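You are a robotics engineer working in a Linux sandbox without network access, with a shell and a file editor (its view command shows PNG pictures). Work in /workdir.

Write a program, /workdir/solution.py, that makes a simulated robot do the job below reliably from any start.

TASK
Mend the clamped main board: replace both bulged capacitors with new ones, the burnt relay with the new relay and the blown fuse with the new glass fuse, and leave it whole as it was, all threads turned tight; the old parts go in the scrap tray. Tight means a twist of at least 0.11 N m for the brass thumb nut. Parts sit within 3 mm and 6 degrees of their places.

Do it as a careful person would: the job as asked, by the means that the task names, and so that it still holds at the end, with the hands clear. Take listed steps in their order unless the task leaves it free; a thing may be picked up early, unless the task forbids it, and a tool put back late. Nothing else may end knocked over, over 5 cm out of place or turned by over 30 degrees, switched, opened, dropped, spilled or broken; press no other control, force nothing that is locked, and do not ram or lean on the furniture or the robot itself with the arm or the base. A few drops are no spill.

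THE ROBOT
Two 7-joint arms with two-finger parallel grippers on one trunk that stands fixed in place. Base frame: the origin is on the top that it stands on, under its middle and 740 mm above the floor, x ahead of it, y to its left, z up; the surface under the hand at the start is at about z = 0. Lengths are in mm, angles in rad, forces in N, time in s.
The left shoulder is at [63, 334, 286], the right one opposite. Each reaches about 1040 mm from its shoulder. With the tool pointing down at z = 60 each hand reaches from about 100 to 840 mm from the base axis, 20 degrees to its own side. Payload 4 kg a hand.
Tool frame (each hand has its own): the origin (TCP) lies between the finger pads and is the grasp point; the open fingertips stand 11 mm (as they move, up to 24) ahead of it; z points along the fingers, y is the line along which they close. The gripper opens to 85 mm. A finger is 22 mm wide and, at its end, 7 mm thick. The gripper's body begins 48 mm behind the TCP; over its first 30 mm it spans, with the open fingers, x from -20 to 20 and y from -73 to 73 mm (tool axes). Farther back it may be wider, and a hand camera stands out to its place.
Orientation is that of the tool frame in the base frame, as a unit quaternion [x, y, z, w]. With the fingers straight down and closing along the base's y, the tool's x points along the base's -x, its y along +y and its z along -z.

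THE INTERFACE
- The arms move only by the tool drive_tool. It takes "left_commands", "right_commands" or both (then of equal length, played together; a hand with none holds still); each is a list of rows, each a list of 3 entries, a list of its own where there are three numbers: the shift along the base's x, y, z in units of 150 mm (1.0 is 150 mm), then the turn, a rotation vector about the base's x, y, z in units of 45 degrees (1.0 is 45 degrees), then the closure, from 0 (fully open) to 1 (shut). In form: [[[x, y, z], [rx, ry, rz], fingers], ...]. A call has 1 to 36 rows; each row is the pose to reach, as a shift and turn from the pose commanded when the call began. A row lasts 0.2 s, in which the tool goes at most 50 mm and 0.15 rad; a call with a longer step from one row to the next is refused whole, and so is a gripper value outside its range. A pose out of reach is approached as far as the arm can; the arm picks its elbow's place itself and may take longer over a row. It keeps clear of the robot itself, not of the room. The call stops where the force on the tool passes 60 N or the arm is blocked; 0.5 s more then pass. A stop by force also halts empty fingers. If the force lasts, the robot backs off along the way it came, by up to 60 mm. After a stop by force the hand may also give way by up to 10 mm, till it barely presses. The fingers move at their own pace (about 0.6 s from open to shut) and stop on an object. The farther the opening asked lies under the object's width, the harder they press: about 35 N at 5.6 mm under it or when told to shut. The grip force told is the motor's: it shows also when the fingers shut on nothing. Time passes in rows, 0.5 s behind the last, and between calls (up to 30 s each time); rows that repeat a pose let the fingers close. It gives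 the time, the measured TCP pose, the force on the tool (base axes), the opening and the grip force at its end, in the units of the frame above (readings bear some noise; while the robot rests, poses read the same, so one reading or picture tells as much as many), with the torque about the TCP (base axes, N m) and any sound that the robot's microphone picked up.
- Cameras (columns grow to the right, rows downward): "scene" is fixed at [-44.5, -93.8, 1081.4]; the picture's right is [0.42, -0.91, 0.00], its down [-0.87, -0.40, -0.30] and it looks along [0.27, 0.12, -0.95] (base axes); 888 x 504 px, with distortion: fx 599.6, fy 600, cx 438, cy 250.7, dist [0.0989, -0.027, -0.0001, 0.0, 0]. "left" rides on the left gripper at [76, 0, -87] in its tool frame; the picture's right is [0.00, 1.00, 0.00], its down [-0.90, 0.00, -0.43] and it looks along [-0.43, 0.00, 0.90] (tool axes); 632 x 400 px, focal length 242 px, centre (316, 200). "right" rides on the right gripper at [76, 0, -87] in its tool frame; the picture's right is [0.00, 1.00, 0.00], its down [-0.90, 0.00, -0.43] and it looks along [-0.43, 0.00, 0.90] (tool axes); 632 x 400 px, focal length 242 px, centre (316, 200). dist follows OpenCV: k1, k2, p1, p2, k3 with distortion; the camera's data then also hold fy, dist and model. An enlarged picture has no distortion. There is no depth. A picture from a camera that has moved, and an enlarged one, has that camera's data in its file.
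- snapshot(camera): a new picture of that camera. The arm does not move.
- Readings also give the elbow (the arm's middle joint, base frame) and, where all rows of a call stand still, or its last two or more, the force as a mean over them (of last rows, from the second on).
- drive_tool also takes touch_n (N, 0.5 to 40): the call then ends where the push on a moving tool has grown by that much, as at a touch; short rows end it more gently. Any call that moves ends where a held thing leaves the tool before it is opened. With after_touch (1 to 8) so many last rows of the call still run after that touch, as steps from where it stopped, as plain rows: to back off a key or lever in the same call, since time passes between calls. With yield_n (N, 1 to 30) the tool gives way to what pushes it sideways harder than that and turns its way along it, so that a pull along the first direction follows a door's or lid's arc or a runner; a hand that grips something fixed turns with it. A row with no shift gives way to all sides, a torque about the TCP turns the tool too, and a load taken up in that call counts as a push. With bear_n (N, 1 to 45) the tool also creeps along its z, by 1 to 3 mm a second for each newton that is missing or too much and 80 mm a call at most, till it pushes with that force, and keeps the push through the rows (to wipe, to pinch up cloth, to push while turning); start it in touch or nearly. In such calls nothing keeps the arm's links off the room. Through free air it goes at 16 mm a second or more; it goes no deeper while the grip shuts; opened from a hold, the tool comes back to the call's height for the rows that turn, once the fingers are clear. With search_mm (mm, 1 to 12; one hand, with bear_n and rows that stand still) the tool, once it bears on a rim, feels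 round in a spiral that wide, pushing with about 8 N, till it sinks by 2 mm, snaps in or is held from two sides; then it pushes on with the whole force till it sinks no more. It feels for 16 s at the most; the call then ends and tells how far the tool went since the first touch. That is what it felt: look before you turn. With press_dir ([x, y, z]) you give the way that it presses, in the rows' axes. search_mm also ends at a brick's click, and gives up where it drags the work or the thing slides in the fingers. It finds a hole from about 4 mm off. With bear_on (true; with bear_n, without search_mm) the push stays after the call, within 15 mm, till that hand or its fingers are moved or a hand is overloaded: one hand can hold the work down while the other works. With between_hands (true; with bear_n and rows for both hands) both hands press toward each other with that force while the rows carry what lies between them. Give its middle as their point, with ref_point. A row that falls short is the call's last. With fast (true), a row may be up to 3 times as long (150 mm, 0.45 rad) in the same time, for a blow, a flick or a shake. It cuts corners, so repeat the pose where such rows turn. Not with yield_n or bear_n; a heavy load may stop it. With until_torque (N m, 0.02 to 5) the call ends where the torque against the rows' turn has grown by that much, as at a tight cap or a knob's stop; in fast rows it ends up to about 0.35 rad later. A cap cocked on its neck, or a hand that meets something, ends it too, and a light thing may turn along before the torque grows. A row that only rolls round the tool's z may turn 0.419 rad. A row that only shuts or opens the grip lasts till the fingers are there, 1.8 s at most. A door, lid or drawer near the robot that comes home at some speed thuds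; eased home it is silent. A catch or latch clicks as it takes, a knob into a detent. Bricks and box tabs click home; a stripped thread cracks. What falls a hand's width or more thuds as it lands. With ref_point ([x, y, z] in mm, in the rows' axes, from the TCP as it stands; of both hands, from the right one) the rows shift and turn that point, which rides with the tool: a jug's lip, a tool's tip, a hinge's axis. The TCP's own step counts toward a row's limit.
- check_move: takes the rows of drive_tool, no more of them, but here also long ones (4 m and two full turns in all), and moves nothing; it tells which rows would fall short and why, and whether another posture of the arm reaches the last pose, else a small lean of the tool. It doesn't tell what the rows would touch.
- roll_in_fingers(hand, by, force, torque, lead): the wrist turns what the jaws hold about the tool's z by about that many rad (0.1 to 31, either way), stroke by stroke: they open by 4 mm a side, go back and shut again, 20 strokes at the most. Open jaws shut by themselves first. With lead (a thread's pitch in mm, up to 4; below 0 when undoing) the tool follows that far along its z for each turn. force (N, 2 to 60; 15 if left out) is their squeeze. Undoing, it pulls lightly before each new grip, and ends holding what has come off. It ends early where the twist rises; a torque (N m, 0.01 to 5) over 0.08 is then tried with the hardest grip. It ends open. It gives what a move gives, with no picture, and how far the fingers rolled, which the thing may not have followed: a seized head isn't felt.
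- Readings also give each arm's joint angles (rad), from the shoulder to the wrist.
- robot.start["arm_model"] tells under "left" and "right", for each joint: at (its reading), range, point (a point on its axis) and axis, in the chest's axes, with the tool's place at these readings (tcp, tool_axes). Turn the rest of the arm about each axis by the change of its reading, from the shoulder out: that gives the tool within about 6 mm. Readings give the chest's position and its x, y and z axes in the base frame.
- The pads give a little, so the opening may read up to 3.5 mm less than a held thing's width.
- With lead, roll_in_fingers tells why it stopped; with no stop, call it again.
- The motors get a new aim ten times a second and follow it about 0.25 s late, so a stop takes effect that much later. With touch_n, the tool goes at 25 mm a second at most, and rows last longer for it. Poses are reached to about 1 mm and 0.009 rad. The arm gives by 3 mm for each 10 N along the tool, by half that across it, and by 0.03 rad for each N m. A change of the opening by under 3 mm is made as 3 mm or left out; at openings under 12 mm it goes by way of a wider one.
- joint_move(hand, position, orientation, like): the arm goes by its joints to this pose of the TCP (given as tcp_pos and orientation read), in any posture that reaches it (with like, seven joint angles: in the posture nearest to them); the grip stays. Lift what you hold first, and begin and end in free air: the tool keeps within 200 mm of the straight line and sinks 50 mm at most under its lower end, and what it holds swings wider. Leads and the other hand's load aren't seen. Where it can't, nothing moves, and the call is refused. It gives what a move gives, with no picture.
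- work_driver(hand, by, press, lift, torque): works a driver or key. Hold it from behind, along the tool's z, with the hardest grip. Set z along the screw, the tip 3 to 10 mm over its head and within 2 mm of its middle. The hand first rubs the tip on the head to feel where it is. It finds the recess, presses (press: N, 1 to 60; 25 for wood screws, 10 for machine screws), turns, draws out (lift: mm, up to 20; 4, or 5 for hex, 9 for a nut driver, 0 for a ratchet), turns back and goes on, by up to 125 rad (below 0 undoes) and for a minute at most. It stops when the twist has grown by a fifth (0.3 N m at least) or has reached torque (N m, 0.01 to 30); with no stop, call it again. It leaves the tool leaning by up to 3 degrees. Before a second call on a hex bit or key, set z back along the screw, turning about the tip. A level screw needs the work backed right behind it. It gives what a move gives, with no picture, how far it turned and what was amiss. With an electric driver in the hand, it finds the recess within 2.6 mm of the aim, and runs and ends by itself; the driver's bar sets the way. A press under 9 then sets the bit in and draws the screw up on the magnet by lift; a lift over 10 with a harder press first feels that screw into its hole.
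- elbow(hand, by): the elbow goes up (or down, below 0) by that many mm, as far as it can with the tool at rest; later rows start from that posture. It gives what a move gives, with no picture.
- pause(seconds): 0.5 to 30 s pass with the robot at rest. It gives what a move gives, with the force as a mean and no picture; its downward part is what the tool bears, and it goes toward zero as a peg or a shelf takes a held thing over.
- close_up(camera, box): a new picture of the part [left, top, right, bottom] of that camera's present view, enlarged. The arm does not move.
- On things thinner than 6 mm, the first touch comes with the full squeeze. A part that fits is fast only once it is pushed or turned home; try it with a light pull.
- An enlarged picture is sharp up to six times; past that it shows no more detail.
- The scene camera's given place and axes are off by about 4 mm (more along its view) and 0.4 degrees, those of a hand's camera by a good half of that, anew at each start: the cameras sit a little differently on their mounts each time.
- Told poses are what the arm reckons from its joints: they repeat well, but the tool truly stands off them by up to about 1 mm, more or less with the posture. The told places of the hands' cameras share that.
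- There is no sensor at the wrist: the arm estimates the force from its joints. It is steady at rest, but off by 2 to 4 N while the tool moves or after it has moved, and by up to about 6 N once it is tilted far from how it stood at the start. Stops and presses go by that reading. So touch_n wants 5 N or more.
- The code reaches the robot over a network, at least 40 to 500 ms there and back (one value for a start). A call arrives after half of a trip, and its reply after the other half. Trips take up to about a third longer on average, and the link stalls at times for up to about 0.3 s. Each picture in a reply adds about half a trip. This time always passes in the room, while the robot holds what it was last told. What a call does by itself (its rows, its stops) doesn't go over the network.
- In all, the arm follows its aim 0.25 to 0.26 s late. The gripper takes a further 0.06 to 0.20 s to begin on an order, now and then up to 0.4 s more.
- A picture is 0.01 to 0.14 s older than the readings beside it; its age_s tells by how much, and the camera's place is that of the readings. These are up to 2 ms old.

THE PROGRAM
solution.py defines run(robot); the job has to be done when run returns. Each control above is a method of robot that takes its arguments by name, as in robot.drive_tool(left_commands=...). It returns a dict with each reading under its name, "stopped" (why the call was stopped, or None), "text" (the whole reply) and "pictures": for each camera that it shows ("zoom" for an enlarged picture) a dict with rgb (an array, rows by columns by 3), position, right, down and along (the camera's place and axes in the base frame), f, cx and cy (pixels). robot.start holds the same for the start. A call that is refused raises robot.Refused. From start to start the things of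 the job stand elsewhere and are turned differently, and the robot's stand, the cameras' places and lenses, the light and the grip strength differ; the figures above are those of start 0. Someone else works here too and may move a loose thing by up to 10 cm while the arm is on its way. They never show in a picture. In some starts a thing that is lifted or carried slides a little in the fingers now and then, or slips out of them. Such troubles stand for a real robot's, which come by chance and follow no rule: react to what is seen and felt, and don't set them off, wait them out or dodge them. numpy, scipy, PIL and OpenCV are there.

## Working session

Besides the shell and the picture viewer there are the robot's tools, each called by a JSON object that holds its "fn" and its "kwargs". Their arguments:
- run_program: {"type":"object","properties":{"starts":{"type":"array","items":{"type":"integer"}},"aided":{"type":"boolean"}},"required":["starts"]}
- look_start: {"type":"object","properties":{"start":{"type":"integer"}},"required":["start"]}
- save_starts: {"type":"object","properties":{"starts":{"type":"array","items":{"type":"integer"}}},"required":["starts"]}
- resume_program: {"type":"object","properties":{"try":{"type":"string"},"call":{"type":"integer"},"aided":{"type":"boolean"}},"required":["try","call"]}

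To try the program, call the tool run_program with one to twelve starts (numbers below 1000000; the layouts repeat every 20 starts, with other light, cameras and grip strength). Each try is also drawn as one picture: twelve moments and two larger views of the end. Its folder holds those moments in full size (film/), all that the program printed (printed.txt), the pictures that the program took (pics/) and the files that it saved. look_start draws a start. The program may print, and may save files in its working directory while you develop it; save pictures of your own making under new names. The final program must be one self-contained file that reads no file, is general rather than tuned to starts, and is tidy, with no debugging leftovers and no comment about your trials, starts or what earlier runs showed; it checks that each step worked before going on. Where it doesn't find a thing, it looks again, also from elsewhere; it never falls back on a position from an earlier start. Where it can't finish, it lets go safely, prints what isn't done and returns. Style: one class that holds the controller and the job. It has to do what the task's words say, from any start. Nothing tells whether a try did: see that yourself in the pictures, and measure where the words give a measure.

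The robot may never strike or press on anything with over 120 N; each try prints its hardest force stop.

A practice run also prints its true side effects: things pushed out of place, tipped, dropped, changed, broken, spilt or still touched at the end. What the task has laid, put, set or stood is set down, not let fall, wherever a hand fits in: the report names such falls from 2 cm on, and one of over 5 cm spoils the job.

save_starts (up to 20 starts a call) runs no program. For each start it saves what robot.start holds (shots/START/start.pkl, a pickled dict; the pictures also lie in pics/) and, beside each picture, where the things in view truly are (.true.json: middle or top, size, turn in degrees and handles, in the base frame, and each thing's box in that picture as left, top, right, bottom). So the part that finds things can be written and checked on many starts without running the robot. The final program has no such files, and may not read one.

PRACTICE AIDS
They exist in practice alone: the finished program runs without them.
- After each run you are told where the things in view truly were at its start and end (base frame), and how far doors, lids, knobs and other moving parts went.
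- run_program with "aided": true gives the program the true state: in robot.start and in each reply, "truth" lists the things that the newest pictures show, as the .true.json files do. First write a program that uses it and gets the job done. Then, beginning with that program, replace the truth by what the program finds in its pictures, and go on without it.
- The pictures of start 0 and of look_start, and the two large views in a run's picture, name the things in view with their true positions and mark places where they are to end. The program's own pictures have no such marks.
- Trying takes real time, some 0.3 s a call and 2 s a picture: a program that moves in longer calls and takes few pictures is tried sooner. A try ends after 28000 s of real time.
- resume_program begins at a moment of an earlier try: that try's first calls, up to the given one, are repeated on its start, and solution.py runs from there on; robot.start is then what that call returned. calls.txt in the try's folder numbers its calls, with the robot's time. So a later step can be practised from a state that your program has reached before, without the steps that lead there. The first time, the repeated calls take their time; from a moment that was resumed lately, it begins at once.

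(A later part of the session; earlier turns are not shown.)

```bash
cd /workdir && sed -n 335,346p src/p0_head.py; sed -n 1,34p src/p4_job.py; cat src/p2x_finding.py
```

```text
        self.fitted = set()  # parts that are fast in their places
        self.astray = set()  # parts that have to be looked for
        self.worn = set()  # parts that are to be scrapped
        self.missed = {}  # where a hand's camera last failed to make each part out
        self.solids = {
            "bench": [solid(np.eye(4), -2000, 2000, -2000, 2000, -500, 0)],
            "headroom": [solid(np.eye(4), -2000, 2000, -2000, 2000, 950, 2000)],
            "trunk": [solid(np.eye(4), -50, 50, -50, 50, 0, 80, 50),
                      solid(np.eye(4), -120, 83, -26, 26, 66, 108),
                      solid(shift(z=104) @ turn("y", -14), -24, 24, -24, 24, 0, 700, 24),
                      solid(np.eye(4), -320, -20, -120, 120, 640, 950)],
        }

    # ---------------------------------------------------------------- getting to know the bench

    def furnish(self, cover):
        """Lays the fixtures and the board's own parts out round the seated cover's frame."""
        self.board = board = shift(*cover[:2, 3]) @ turn("z", np.degrees(np.arctan2(cover[1, 0], cover[0, 0])))
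        for name, boxes in FIXTURES.items():
            self.solids[name] = [solid(board, *box[:4], -20, box[4]) for box in boxes]
        self.solids["lamp"] = [solid(board, *LAMP)]
        self.solids["studs"] = [solid(board @ shift(y=y), -5, 5, -5, 5, 0, STUD_TOP, 5) for y in STUDS]
        self.seats = {"cover": board @ shift(z=COVER_TOP - BODIES["cover"][3]),
                      "burnt relay": board @ shift(0, RELAY_SOCKET, BOARD_TOP),
                      "blown fuse": board @ shift(*FUSE_SEAT) @ turn("x", 90) @ shift(z=-BODIES["fuse"][3] / 2)}
        for side, y in zip(("left", "right"), STUDS):
            self.seats[side + " nut"] = board @ shift(0, y, COVER_TOP)
        for side, y in zip(("left", "middle", "right"), CAPACITOR_SOCKETS):
            self.seats[side + " capacitor"] = board @ shift(0, y, BOARD_TOP)
        self.things.update(self.seats)
        self.fitted.update(self.seats)

    def find_board(self):
        """Finds the board and the leaflet without going near them; returns the views that showed them."""
        views = [self.view_of(camera, picture) for camera, picture in self.robot.start["pictures"].items()]
        for _ in range(4):
            for guess in self.board_guesses(views)[:4]:
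                guess = guess @ shift(z=COVER_TOP - BODIES["cover"][3])
                for camera in (RIGHT, "scene", LEFT):
                    cover = self.cover_in(self.enlarge(camera, corners_of("cover", guess, 15)), guess, 50)
                    if cover is not None:
                        self.furnish(guess if self.apart(cover, guess) > 25 else cover)
                        self.place_leaflet(views)
                        return views
            for hand in OTHER:
                self.glide(hand, shift(-60, 0, 25) @ self.aim[hand])

    # ---------------------------------------------------------------- finding things

    def view_from(self, hand, target, distance, headings=range(0, 360, 45), slants=(14, 30, 0), skip=()):
        """Moves a hand's camera to a clear sight of a point, preferring the earlier slants; tells whether it could."""
        sight, eye = turn("y", -14)[:3, 2], self.mount[hand][:3, 3]
        ways = list(product(headings, enumerate(slants), (distance, 0.8 * distance, 1.25 * distance)))
        tools = np.array([shift(*target) @ turn("z", heading) @ turn("y", 14 - slant) @ DOWN
                          @ shift(*-(eye + far * sight)) for heading, (_, slant), far in ways])
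        lines = np.linspace(carry(tools, [eye])[:, 0], target, 40, axis=1)
        spread = np.broadcast_to(np.linspace(14, 4, 40)[:, None], lines.shape[:2] + (1,))
        room = self.gaps(np.concatenate([lines, spread], axis=2), skip, self.body(OTHER[hand]))
        room = np.where(norm(lines - target) > 22, room, FAR).min(axis=1)
        options = [(0.7 * rank + (far != distance) + max(0, 4 - gap) / 3, [tool])
                   for (_, (rank, _), far), tool, gap in zip(ways, tools, room) if gap > -5]
        try:
            self.approach(hand, options, slack=8)
        except NoWay:
            return False
        return True

    def blobs(self, view, kind):
        """The rays toward patches of a thing's colour, and the solid angles that these fill."""
        mask = (blur(self.coloured(view["tones"], kind), 1) > 0.45).astype(np.uint8)
        size = 1 + 2 * int(view["focal"][0] / 150)
        _, _, stats, centres = cv2.connectedComponentsWithStats(
            cv2.morphologyEx(mask, cv2.MORPH_CLOSE, np.ones((size, size))))
        large = np.flatnonzero(stats[1:, cv2.CC_STAT_AREA] >= 10) + 1
        rays = self.rays(view, centres[large])
        return rays, stats[large, cv2.CC_STAT_AREA] / view["focal"].prod() * (rays @ view["pose"][:3, 2]) ** 3

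    def lookalikes(self, name):
        """The middle and the size of each other thing that has this one's colour and lies at a known place."""
        hue = COLOURS[kind_of(name)][0]
        return [(middle_of(other, frame), max(BODIES[kind_of(other)][0], BODIES[kind_of(other)][3] / 2))
                for other, frame in self.things.items() if other != name and other not in self.astray
                and kind_of(other) in COLOURS and abs(COLOURS[kind_of(other)][0] - hue) < 25]

    def spots_of(self, view, name):
        """Where the view shows patches of a thing's colour and size, at places where such a thing may lie."""
        kind, eye = kind_of(name), view["pose"][:3, 3]
        half_x, half_y, _, height = BODIES[kind]
        area, rise = 2 * half_x * max(height, 2 * half_y), min(half_y, height / 2)
        unlikely = ("headroom", "leaflet", "trunk", "next bench", "walls", "tall parts", "studs")
        likely = [each for each in (*self.solids, *self.things) if each not in unlikely]
        spots = []
        for ray, filled in zip(*self.blobs(view, kind)):
            line = np.c_[eye + np.outer(np.arange(40, 1500, 3), ray), np.full(487, rise)]
            steps = np.flatnonzero(self.gaps(line, [*unlikely, name]) < 0)
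            if len(steps) and self.gaps(line[:steps[0] + 1] * [1, 1, 1, 0], likely).min() > -12:
                spot = line[steps[0], :3]
                x, y, _ = carry(inverse(self.board), spot)
                known = any(norm(np.cross(ray, middle - eye)) < size + 2 and norm(middle - spot) < 2 * size + rise
                            for middle, size in self.lookalikes(name))
                if 0.25 < filled * norm(spot - eye) ** 2 / area < 2.2 and x > -350 and y < 400 and not known:
                    spots.append(spot)
        return spots

    def examine(self, name, spot):
        """Looks at a spot from several sides; the pose of the thing if that is what lies there, else None."""
        kind = kind_of(name)
        half_x, _, _, height = BODIES[kind]
        large = half_x > 30
        for hand in [hand for hand in (RIGHT, LEFT) if not self.held[hand]]:
            self.work_with(hand)
            views, weights, pull = [], np.eye(3) / 100, spot / 100
            for heading in (0, 120, 240):
                if len(views) == 1 + (not large) + (kind == "relay"):
                    break
                if not self.view_from(hand, spot, 190 + half_x, heading + np.array([0, 25, -25, 50, -50]),
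                                      (14, 30) if large else (32, 20, 8), [name]):
                    continue
                view = self.enlarge(hand, spot + (max(half_x, height / 2) + 22) * np.vstack([np.eye(3), -np.eye(3)]))
                (rays, filled), eye = self.blobs(view, kind), view["pose"][:3, 3]
                if not len(rays):
                    break
                ray = rays[np.argmax(filled / (1 + (norm(np.cross(rays, spot - eye)) / half_x) ** 4))]
                across = np.eye(3) - np.outer(ray, ray)
                views, weights, pull = views + [view], weights + across, pull + across @ eye
                spot = np.linalg.solve(weights, pull)
            else:
                if not views:
                    continue
            if not views:
                return None
            frame, share = self.best_pose(views, name, spot)
            known = any(norm(middle_of(name, frame) - middle) < 0.7 * size for middle, size in self.lookalikes(name))
            buried = self.gaps(np.r_[middle_of(name, frame), 0][None], self.things)[0] < -2
            return frame if share > (0.4 if large else SEEN) and not known and not buried else None
        return None

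    def search(self, name):
        """Finds a thing: first in what the cameras show as they stand, then from places round where it last was."""
        self.astray.add(name)
        last = middle_of(name, self.things[name]) if name in self.things else carry(self.board, (0, -200, 0))
        stations = carry(self.board, [(x, y, 20) for x in (-110, 110) for y in (-400, -220, -40, 140, 290)])
        stations = [None, last * [1, 1, 0] + [0, 0, 30], *sorted(stations, key=lambda station: norm(station - last))]
        seen = []
        for station in stations:
            hands = [hand for hand in (RIGHT, LEFT) if not self.held[hand]]
            if station is None:
                cameras = [*hands, "scene"]
            else:
                cameras = next(([hand] for hand in hands if self.work_with(hand) or self.view_from(hand, station, 280)), [])
            for view in [self.look(camera) for camera in cameras]:
                if name == "cover":
                    frames = (self.cover_in(view, self.things[name]),)
                else:
                    spots = sorted(self.spots_of(view, name), key=lambda spot: norm(spot - last))
                    spots = [spot for spot in spots if all(norm(spot - other) > 20 for other in seen)]
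                    seen += spots
                    frames = (self.examine(name, spot) for spot in spots)
                for frame in frames:
                    if frame is not None:
                        self.things[name] = frame
                        return self.astray.remove(name)
        raise RuntimeError(f"the {name} is nowhere to be seen")

    def cover_in(self, view, guess, least=121):
        """The cover's pose from its dots, or None if fewer than so many show."""
        dots = self.read_dots(view, guess)
        if dots is None or len(dots[0]) < least:
            return None
        top = guess @ shift(z=BODIES["cover"][3])
        points, spread = dots[0] - (0, 0, BODIES["cover"][3]), np.array([20, 20, 20, 0.1, 0.1, 0.3])
        six = least_squares(lambda six: np.r_[(self.project(view, carry(top @ twist(six), points)) - dots[1]).ravel(),
                                              six / spread / 10], np.zeros(6), x_scale=spread).x
        return top @ twist(six) @ shift(z=-BODIES["cover"][3])

    def glance(self, hand, name):
        """Checks on a thing from where the hand stands and corrects its pose.

        A thing that doesn't show has to be looked for, unless that has just found it here and the view is merely poor.
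        """
        frame = self.things[name]
        if name in self.fitted and name in self.seats:
            self.things[name] = self.bias[hand] @ self.seats[name]
            return
        view, seen = self.enlarge(hand, corners_of(name, frame, 8)), None
        if view and name == "cover":
            seen = self.cover_in(view, frame, 60)
        elif view:
            spread = (1.5, 1.5, 0.2, 0.3, 0.3, 1) if name in self.fitted else (3, 3, 0.3, 0.7, 0.7, 6)
            seen, share = self.locate([view], name, [frame], shift(*middle_of(name, frame)), spread, True)
            seen = seen if share > SEEN else None
        if seen is not None:
            self.things[name] = seen
        elif norm(middle_of(name, frame) - self.missed.get(name, np.inf)) > 5:
            self.missed[name] = middle_of(name, frame)
            self.astray.add(name)
            raise RuntimeError(f"the {name} is no longer where it was")

    def measure_hold(self, hand):
        """Measures how a part sits between the fingers, as against the pose that the hand is told to hold."""
        name, grip = self.held[hand]
        tool, across = self.tool(hand), self.tool(hand)[:3, 1]
        frame = tool @ grip
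        view = self.enlarge(hand, corners_of(name, frame, 6), 1)
        if name == "cover":
            frame = self.cover_in(view, frame, 40)
        elif kind_of(name) == "fuse":
            frame = self.along_fuse(view, tool @ self.pinched(name, grip))[0]
        else:
            frame = tool @ self.pinched(name, grip)
            along = frame[:3, 2] if abs(grip[1, 2]) < 0.7 else frame[:3, 0]
            basis = pose(middle_of(name, frame), np.c_[np.cross(across, along), across, along])
            pad = rings(11, 4, 0, -15, fingertip(self.opening(hand)))
            view["masks"] = [carry(tool @ shift(y=side * (self.opening(hand) / 2 + 2.5)), pad) for side in (1, -1)]
            spread = (2.5, 1.2, 2.5, 0.7, 6, 4 if kind_of(name) == "capacitor" else 0.7)
            frame, share = self.locate([view], name, [frame], basis, spread, True)
            frame = frame if share > GLIMPSED else None
        if frame is not None:
            self.held[hand] = name, inverse(self.aim[hand]) @ frame

    def sight_in_hand(self, looker, frame, name):
        """The pose of a part that the other hand holds out, from about that frame."""
        view = self.enlarge(looker, corners_of(name, frame, 8))
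        if view:
            frame, share = self.locate([view], name, [frame], shift(*middle_of(name, frame)), (3, 3, 3, 4, 4, 4), True)
            if share > SEEN:
                return frame
        raise RuntimeError(f"the {looker} camera does not make out the {name}")

    def find_holes(self, hand, kind, seat, step=0.1):
        """A socket's frame as the hand's camera sees it."""
        view = self.enlarge(hand, carry(seat, rings(16, 12, 0, 0)))
        offsets = np.arange(-60, 61) * step
        size = tuple(int(side / step) // 2 * 2 + 1 for side in HOLES[kind][::-1])
        scores = 0
        for x, y in PINS[kind]:
            tones = sample(view["tones"], self.project(view, carry(seat, lattice(x + offsets, y + offsets))))
            bright = np.ascontiguousarray(tones[..., 2] + tones[..., 0])
            scores += cv2.blur(bright, (size[0] + 10, size[1] + 10)) - cv2.blur(bright, size)
        scores = scores[35:-35, 35:-35]
        row, column = np.unravel_index(scores.argmax(), scores.shape)
        return seat @ shift(offsets[35 + row], offsets[35 + column]) if scores.max() > 0.05 * len(PINS[kind]) else seat

    def find_bulged(self):
        """The names of the two capacitors whose tops are most stained."""
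        names = [name for name in self.seats if kind_of(name) == "capacitor"]
        tops = np.array([carry(self.seats[name], lattice(range(-5, 6), range(-5, 6), 41)) for name in names])
        self.work_with(RIGHT)
        for heading in range(0, 360, 90):
            if self.view_from(RIGHT, tops.mean(axis=(0, 1, 2)), 200, (heading, heading + 30, heading - 30)):
                view = self.enlarge(RIGHT, tops.reshape(-1, 3), 1.5)
                tones = np.array([sample(view["tones"], self.project(view, top)).mean(axis=(0, 1)) for top in tops])
                stain = tones[:, 0] - tones[:, 1]
                if np.median(stain) - stain.min() > 0.25:
                    return [name for name, value in zip(names, stain) if value > stain.min()]
        raise RuntimeError("no two capacitors look bulged")

    def tray_spots(self):
        """Spots (crowding, point) on the tray's floor."""
        for _ in range(2):
            tray = self.things["tray"]
            views = [self.enlarge(camera, corners_of("tray", tray, 10)) for camera in ("scene", *OTHER)]
            floor = carry(tray, lattice(np.arange(-72, 73, 3), np.arange(-57, 58, 3), 10))
            free = np.max([sample(self.coloured(view["tones"], "tray"), self.project(view, floor))
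                           for view in views if view], axis=0) > 0.4
            if free.mean() > 0.6:
                break
            self.search("tray")
        room = 3 * cv2.distanceTransform(np.pad(free, 1).astype(np.uint8), cv2.DIST_L2, 3)[1:-1, 1:-1]
        return [(max(0, 32 - room[row, column]) / 4, floor[row, column] - (0, 0, 6))
                for row in range(10, 39, 7) for column in (10, 19, 28)]
```

```bash
cd /workdir && cat src/p3_handling.py
```

```text
    # ---------------------------------------------------------------- grips

    @staticmethod
    def top_grips(name, frame, headings=(90, -90), depth=None):
        """Grips (cost, pose) from a standing part's top, with the fingertips so deep below it."""
        half_x, _, _, height = BODIES[kind_of(name)]
        above = height - (depth or TOP_GRIP[kind_of(name)]) + fingertip(2 * half_x)
        return [(0.0, frame @ shift(z=above) @ turn("z", heading) @ DOWN) for heading in headings]

    def foot_grips(self, name, frame):
        """Grips that leave a part's top free for the other hand, with the camera toward the pins."""
        kind, axis = kind_of(name), frame[:3, 2]
        _, _, radius, height = BODIES[kind]
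        if axis[2] < -0.9:
            return self.top_grips(name, frame @ shift(z=height) @ turn("x", 180), depth=FOOT_GRIP[kind])
        across = unit(np.cross(UP, axis))
        if not radius:
            across = max(np.vstack([frame[:3, :2].T, -frame[:3, :2].T]), key=lambda side: side @ across)
        if abs(axis[2]) > 0.5 or abs(across[2]) > 0.5:
            return []
        base = pose(carry(frame, (0, 0, FOOT_GRIP[kind] - 11)), np.c_[-axis, across, np.cross(across, axis)])
        leans = [(0, 0), (15, 0)] + [(30, 0), *product((0, 15), (14, -14))] * bool(radius)
        return [self.leaning_grip(name, frame, base, -pitch, roll) for pitch, roll in leans]

    def loose_grips(self, name, frame, skew=0):
        """All firm grips on a loose part that close square to its length, or so many degrees off that."""
        half_x, half_y, radius, height = BODIES[kind_of(name)]
        standing = abs(frame[2, 2]) > 0.7
        length = unit(frame[:3, 0 if standing else 2] * (1, 1, 0))
        core = carry(frame, list(product(*(np.linspace(radius - half, half - radius, 5) for half in (half_x, half_y)),
                                         np.linspace(0, height, 9))))
        sides = product(range(0, 360, 30), [0]) if standing and radius else product((90, -90), (0, 8, -8, 15, -15))
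        askew = 3 * np.abs(np.sin(np.radians([skew, 2 * skew]))).sum()
        grips = []
        for heading, slide in sides:
            across = turn("z", heading + skew)[:3, :3] @ length
            ahead, middle = np.cross(UP, across), middle_of(name, frame)
            middle += slide * ahead + (extent(name, frame, across).mean() - middle @ across) * across
            for pitch, roll in product((0, 20, -20, 40, -40, 55, -55), (0, 10, -10)):
                cost, tool = self.leaning_grip(name, frame, pose(middle, np.c_[ahead, across, -UP]), pitch, roll)
                x, _, z = carry(inverse(tool), core).T
                covered = np.mean((np.abs(x) < 11) & (z < fingertip(width_of(name, frame, across)) - 2))
                if covered > 0.23:
                    grips.append((cost + askew + abs(slide) / 8 + 0.3 / covered, tool))
        return grips

    @staticmethod
    def leaning_grip(name, frame, base, pitch, roll):
        """A grip (cost, pose) that leans away from the base pose and goes as deep as the part's support allows."""
        width, depth = width_of(name, frame, base[:3, 1]), width_of(name, frame, base[:3, 2]) / 2
        reach = depth - min(2.2, depth / 3) - np.abs(np.sin(np.radians([roll, pitch]))) @ (width / 2 + 13, 11)
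        tool = base @ turn("x", roll) @ shift(z=min(reach, 9)) @ turn("y", pitch) @ shift(z=-fingertip(width))
        return abs(pitch) / 20 + abs(roll) / 7, tool

    def fuse_grips(self, name, frame):
        """Slanted grips, so that only a corner of each finger dips between the clips; the camera is on top."""
        centre, grips = middle_of(name, frame), []
        dip = 3.5 if name in self.fitted else 2.2
        for side, pitch, roll in product((1, -1), (45, 38), (0, 7, -7, 14, -14)):
            along = side * frame[:3, 2]
            across = unit(np.cross(-UP, along))
            base = pose(centre, np.c_[along, across, np.cross(along, across)]) @ turn("x", roll)
            slope = np.tan(np.radians(pitch))
            tool = base @ shift(x=3.7 * (slope - 1 / slope), z=dip) @ turn("y", pitch) @ shift(x=11, z=-fingertip(6))
            grips.append(((45 - pitch + abs(roll)) / 7, tool))
        return grips

    def nut_grips(self, name, frame):
        """Grips on a fallen nut, the better the more nearly they come from its top."""
        return [(cost + np.degrees(np.arccos(np.clip(-tool[:3, 2] @ frame[:3, 2], -1, 1))) / 8, tool)
                for cost, tool in self.loose_grips(name, frame)]

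    def styles_for(self, name, frame):
        """The styles of grip that suit a thing as it stands or lies. A style lists grips for a name and a pose."""
        kind, upright = kind_of(name), bool(frame[2, 2] > 0.9)
        if kind == "fuse":
            return [self.fuse_grips]
        if kind == "nut":
            return [partial(self.top_grips, headings=range(0, 360, 30))] * upright + [self.nut_grips]
        skews = () if name in self.fitted or kind == "cover" else (0, 15, -15, 90, 75, 105)
        return [self.top_grips] * upright + [partial(self.loose_grips, skew=skew) for skew in skews]

    # ---------------------------------------------------------------- taking

    def rest(self, hand):
        """Takes an arm up and outward, out of the other's way."""
        if np.abs(self.joints(hand)[1:6] - RESTING).max() < 0.1:
            return
        shape = np.vstack([self.hand_shape(self.opening(hand)), self.load_shape(hand)])
        others = self.body(OTHER[hand])
        for outward in (0.45, 0.25, 0.1, -0.05, -0.2):
            joints = np.array([[-outward, *RESTING, np.clip(self.joints(hand)[6], -2, 2)]])
            gap, tools = self.arm_gaps(hand, joints, shape, others)
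            if min(gap[0], self.gaps(self.placed(shape, tools), others=others).min()) > 4:
                if self.travel(hand, joints[0]):
                    return
        raise RuntimeError(f"the {hand} arm has no free way up")

    def work_with(self, hand):
        self.rest(OTHER[hand])

    def holder(self, name):
        return next((hand for hand in OTHER if self.held[hand] and self.held[hand][0] == name), None)

    @staticmethod
    def from_above(grips):
        return [(cost, [raised(tool, HOVER), tool]) for cost, tool in grips]

    def ways_in(self, name, grips):
        """Options to come to grips from above, or, on a loose part, also along slanting fingers."""
        return self.from_above(grips) + [(cost + 1, [tool @ shift(z=-HOVER), tool]) for cost, tool in grips
                                         if tool[2, 2] > -0.97 and name not in self.fitted]

    def may_brush(self, name):
        """The obstacles that are no obstacles to fingers round this thing."""
        return [name, *{"fuse": ["clips", "spare clips"], "nut": ["studs"]}.get(kind_of(name), []) * (name in self.fitted)]

    def effort(self, hand, options, width, skip):
        """The cost of the best option, once the other hand is out of the way; infinite if none is in reach."""
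        column = self.body(OTHER[hand])[:5]
        return next((cost for _, _, cost in self.postures(hand, options, width, skip, column, batches=4)), np.inf)

    def best_grip(self, name, frame, hands, styles):
        """The hand, style and opening that serve best to take a thing in this pose, or None; earlier hands go first."""
        least, best = np.inf, None
        for style in styles:
            grips = style(name, frame)
            for margin, hand in product((9, 6) if kind_of(name) == "fuse" else (12, 6), hands):
                extra = 1.5 * (margin == 6) + 2.5 * hands.index(hand)
                worthy = [(cost + extra, tool) for cost, tool in grips if cost + extra < least - 2]
                if worthy:
                    opening = np.ptp(extent(name, frame, unit(worthy[0][1][:3, 1] * (1, 1, 0)))) + margin
                    cost = self.effort(hand, self.ways_in(name, worthy), opening, self.may_brush(name))
                    if cost < least:
                        least, best = cost, (hand, style, opening)
        return best

    def pick_up(self, name, hands, styles=None):
        """Takes a thing with one of the hands; returns that hand, or None if no grip is in reach."""
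        if name in self.astray:
            self.search(name)
        frame = self.things[name]
        best = self.best_grip(name, frame, hands, styles or self.styles_for(name, frame))
        if best:
            self.take(name, *best)
        return best and best[0]

    def get_hold_of(self, name, hands=(RIGHT, LEFT)):
        """Gets a thing into one of the hands and returns that hand. The other may first have to lay it within reach."""
        helpers = [hand for hand in OTHER if hand not in hands]
        for _ in range(3):
            hand = self.holder(name) or self.pick_up(name, hands) or self.pick_up(name, helpers)
            if hand in hands:
                return hand
            if not hand:
                break
            self.lay_in_the_open(hand, hands)
        self.astray |= {name} - self.fitted
        raise RuntimeError(f"no hand can get at the {name}")

    def reach_for(self, name, hand, style, opening):
        """Brings the open fingers round a thing, looking again on the way; returns the way back."""
        skip = self.may_brush(name)
        self.work_with(hand)
        self.set_fingers(hand, opening)
        for _ in range(3):
            planned = self.approach(hand, self.ways_in(name, style(name, self.things[name])), skip=skip)
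            self.glance(hand, name)
            options = [(cost + self.apart(poses[1], planned[1]) / 4, poses)
                       for cost, poses in self.ways_in(name, style(name, self.things[name]))
                       if max(map(self.apart, poses, planned)) < 8]
            for index in self.rank(hand, options, None, skip, None, -0.5)[0][:1]:
                hover, tool = options[index][1]
                back = hover[:3, 3] - tool[:3, 3]
                self.glide(hand, hover)
                self.glide(hand, shift(*back * 0.45) @ tool)
                self.drive(hand, tool, pace=5, touch_n=12)
                if not self.now["stopped"]:
                    return back
                self.drive(hand, hover, pace=10)
        self.astray |= {name} - self.fitted
        raise RuntimeError(f"the {hand} hand could not get round the {name}")

    @staticmethod
    def pinched(name, grip):
        """A part's pose in the tool's frame, once the fingers have squared and centred it."""
        grip = squared(name, grip, ACROSS)
        return shift(y=-extent(name, grip, ACROSS).mean()) @ grip

    def close_on(self, hand, name, frame):
        """Shuts the fingers and takes the part on, if they stop at its width."""
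        before, grip = self.opening(hand), self.pinched(name, inverse(self.tool(hand)) @ frame)
        self.set_fingers(hand, 0)
        if not width_of(name, grip, ACROSS) - 4.5 < self.opening(hand) < np.ptp(extent(name, grip, ACROSS)) + 2:
            closed_to = self.opening(hand)
            self.set_fingers(hand, before)
            self.astray |= {name} - self.fitted - {self.held[OTHER[hand]] and self.held[OTHER[hand]][0]}
            raise RuntimeError(f"the {hand} hand closed to {closed_to} mm on the {name}")
        self.things.pop(name, None)
        self.held[hand], self.grip_width[hand] = (name, grip), self.opening(hand)

    def take(self, name, hand, style, opening):
        """Picks a thing up, or pulls it out, and measures how it sits in the fingers."""
        back = self.reach_for(name, hand, style, opening)
        self.close_on(hand, name, self.things[name])
        self.fitted.discard(name)
        self.move_by(hand, *COVER_LIFT * unit(back), pace=3.5)
        if name != "cover":
            self.glide(hand, shift(*back - COVER_LIFT * unit(back)) @ self.aim[hand])
            self.measure_hold(hand)

    # ---------------------------------------------------------------- putting

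    def put(self, hand, places):
        """Sets the held thing down at the best of the places (cost, pose) and draws the hand back."""
        name, grip = self.held[hand]
        opening = self.grip_width[hand] + 12
        options = self.from_above([(cost, frame @ inverse(grip)) for cost, frame in places])
        planned = self.approach(hand, options, opening)[1]
        self.measure_hold(hand)
        slid = lowest(name, planned @ grip) - lowest(name, planned @ self.held[hand][1])
        tool = shift(z=max(slid, -0.5)) @ planned
        self.glide(hand, raised(tool, 16))
        self.drive(hand, tool, pace=4, touch_n=8)
        self.release(hand, opening)

    def release(self, hand, opening):
        self.let_go(hand)
        self.set_fingers(hand, opening)
        self.glide(hand, raised(self.tool(hand), HOVER))

    def clear_places(self, name, resting, near, headings):
        """Places (cost, pose) on the open bench for a thing that rests as in the given pose, the best first."""
        centre = middle_of(name, resting)
        level = shift(-centre[0], -centre[1], 0.6 - lowest(name, resting)) @ resting
        spots = carry(self.board, [(x, y, 0) for x in range(-160, 400, 30) for y in range(-570, 330, 30)])
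        ways = list(product(spots[(spots[:, 0] > 130) & (spots[:, 0] < 600)], headings))
        frames = np.array([shift(*spot) @ turn("z", heading) @ level for spot, heading in ways])
        balls = self.placed(self.part_shape(name), frames)
        columns = np.vstack([self.body(hand)[:2] for hand in OTHER])
        room = self.gaps(balls + [0, 0, 0, 20], ["bench", name], columns).min(axis=1)
        costs = np.array([norm(spot[:2] - near[:2]) / 150 + abs(heading) / 180 for spot, heading in ways])
        costs += np.maximum(0, 35 - room) / 20
        for other, frame in self.things.items():
            if other != name and frame[2, 3] < 30:
                costs += np.maximum(0, 110 - norm(balls[:, :, :2] - frame[:2, 3]).min(axis=1)) / 25
        return [(costs[i], frames[i]) for i in np.argsort(costs) if room[i] > 3]

    def put_aside(self, hand, resting):
        """Sets the held thing on a clear spot of the bench, any way round, resting as in the given pose."""
        name = self.held[hand][0]
        self.put(hand, self.clear_places(name, resting, self.tool(hand)[:3, 3], (0, 45, -45, 90, -90, 180))[:200])

    def layings(self, hand, spots, fault):
        """Places (cost, pose) for the held part on the spots (cost, point), at each slant of the hand; the best first."""
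        name, grip = self.held[hand]
        places = []
        for heading, slant, roll in product(range(0, 360, 45), range(0, 61, 10), (0, 180)):
            tool = turn("z", heading) @ turn("y", slant) @ turn("z", roll) @ DOWN
            tips = carry(tool, [(x, 0, fingertip(self.grip_width[hand])) for x in (-11, 11)])
            floor = min(lowest(name, tool @ grip) - 0.8, tips[:, 2].min() - 2.2)
            frame = shift(*-middle_of(name, tool @ grip)[:2], -floor) @ tool @ grip
            flaw = fault(frame)
            places += [(cost + flaw, shift(*spot) @ frame) for cost, spot in spots]
        return sorted(places, key=lambda place: place[0])

    def clear_spots(self, hand):
        """Spots (cost, point) on the open bench for the small part that a hand holds."""
        places = self.clear_places(self.held[hand][0], np.eye(4), self.tool(hand)[:3, 3], [0])
        return [(cost, frame[:3, 3] * (1, 1, 0)) for cost, frame in places[:60]]

    def scrap(self, name):
        """Pulls a worn part out and lays it in the tray."""
        self.worn.add(name)
        hand = self.get_hold_of(name, (LEFT, RIGHT))
        self.put(hand, self.layings(hand, self.tray_spots(), lambda frame: middle_of(name, frame)[2] / 4))

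    # ---------------------------------------------------------------- turning a part upright

    def fetch(self, name, seat):
        """Gets a new part, held by its top, into a hand that can bring it to its seat; returns that hand."""
        def serves(hand, tool):
            options = self.from_above([(0.0, tool)])
            return self.effort(hand, options, 2 * BODIES[kind_of(name)][0] + 10, ["board", name]) < np.inf

        headings = {hand: [heading for heading in (90, -90) if serves(hand, self.top_grips(name, seat, [heading])[0][1])]
                    for hand in OTHER}
        givers = [hand for hand in (RIGHT, LEFT) if headings[OTHER[hand]]]
        for _ in range(5):
            hand = self.holder(name)
            if hand and self.held[hand][1][2, 2] < -0.95 and serves(hand, seat @ inverse(self.held[hand][1])):
                return hand
            if hand:
                self.lay_in_the_open(hand, givers, [self.foot_grips])
            giver = self.pick_up(name, givers, [self.foot_grips])
            if giver:
                self.hand_over(giver, headings[OTHER[giver]])
            else:
                self.get_hold_of(name)
        raise RuntimeError(f"no hand gets the {name} by its top")

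    def lay_in_the_open(self, hand, takers, styles=None):
        """Lays the held part flat where one of the takers can grip it in one of the styles."""
        name, grip = self.held[hand]
        places = self.layings(hand, self.clear_spots(hand), lambda frame: middle_of(name, frame)[2] / 2 + 8 * abs(frame[2, 2]))
        options = self.from_above([(cost, frame @ inverse(grip)) for cost, frame in places[:1500]])
        good = []
        for index in self.rank(hand, options, self.grip_width[hand] + 12, (), self.body(OTHER[hand])[:5], 2)[0][:150]:
            flat = squared(name, places[index][1], UP)
            flat = shift(z=-lowest(name, flat)) @ flat
            grips = [min((styles or self.styles_for(name, flat))[0](name, flat), key=lambda each: each[0], default=None)]
            if grips[0] and any(self.effort(taker, self.from_above(grips), 40, [name]) < 7 for taker in takers):
                good.append(places[index])
            if len(good) == 12:
                break
        self.put(hand, good)
        self.astray.add(name)

    def hand_over(self, giver, headings):
        """One hand holds a part out by its foot, and the other takes it by its top."""
        name, taker = self.held[giver][0], OTHER[giver]
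        kind = kind_of(name)
        opening = 2 * BODIES[kind][0] + 12
        self.set_fingers(taker, opening)
        self.meet(giver, opening, headings)
        self.measure_hold(giver)
        frame = self.tool(giver) @ self.held[giver][1]
        for _ in range(2):
            frame = self.sight_in_hand(taker, frame, name)
            tool = min((tool for _, tool in self.top_grips(name, frame)),
                       key=lambda tool: self.apart(tool, self.tool(taker)))
            self.glide(taker, tool @ shift(z=-TOP_GRIP[kind] - 12))
        self.drive(taker, tool, pace=4, touch_n=12)
        if self.now["stopped"]:
            raise RuntimeError(f"the {taker} hand could not get round the {name}")
        self.close_on(taker, name, frame)
        self.held[giver] = None
        self.set_fingers(giver, opening)
        self.glide(giver, self.tool(giver) @ shift(z=-HOVER))
        self.measure_hold(taker)

    def meet(self, giver, opening, headings):
        """Brings both hands to a place where one can take the other's part; low down if possible."""
        (name, grip), taker = self.held[giver], OTHER[giver]
        slant, here = np.degrees(np.arccos(grip[2, 2])), self.tool(giver)[:3, 3]
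        spots = [(cost, *frame[:2, 3], z) for cost, frame in self.clear_places(name, np.eye(4), here, [0])[:80]
                 for z in (75, 110, 150, 200)]
        spots += [(3.0, *carry(self.board, (x, y, z))) for x, y, z in product((0, 60), (-200, -100, 0), (170, 230))] * 3
        givings, takings = [], []
        for _ in range(2000):
            cost, x, y, z = spots[self.random.integers(len(spots))]
            lean = self.random.uniform(-20, 20) - (180 - slant) / 2
            tool = turn("z", self.random.uniform(0, 360)) @ turn("x", self.random.normal(0, 12)) @ turn("y", lean) @ DOWN
            tool = shift(*((x, y, z) - middle_of(name, tool @ grip))) @ tool
            top = self.top_grips(name, tool @ grip, [self.random.choice(headings)])[0][1]
            givings.append((cost + z / 40 + self.random.exponential(1), [tool, tool @ shift(z=-HOVER)]))
            takings.append((0.0, [top @ shift(z=-HOVER), top]))
        usable = self.rank(taker, takings, opening, (), self.body(giver)[:5], 3)[0]
        tried = set()
        for index, giving, _ in self.postures(giver, [givings[i] for i in usable], opening, slack=10, batches=30):
            if index in tried:
                continue
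            tried.add(index)
            body = self.body(giver, giving)
            for _, taking, _ in self.postures(taker, [takings[usable[index]]], opening, (), body[body[:, 3] > 12], 3):
                if self.travel(giver, giving) and self.travel(taker, taking):
                    return
                break
        raise RuntimeError(f"the hands find no place to pass the {name}")
```

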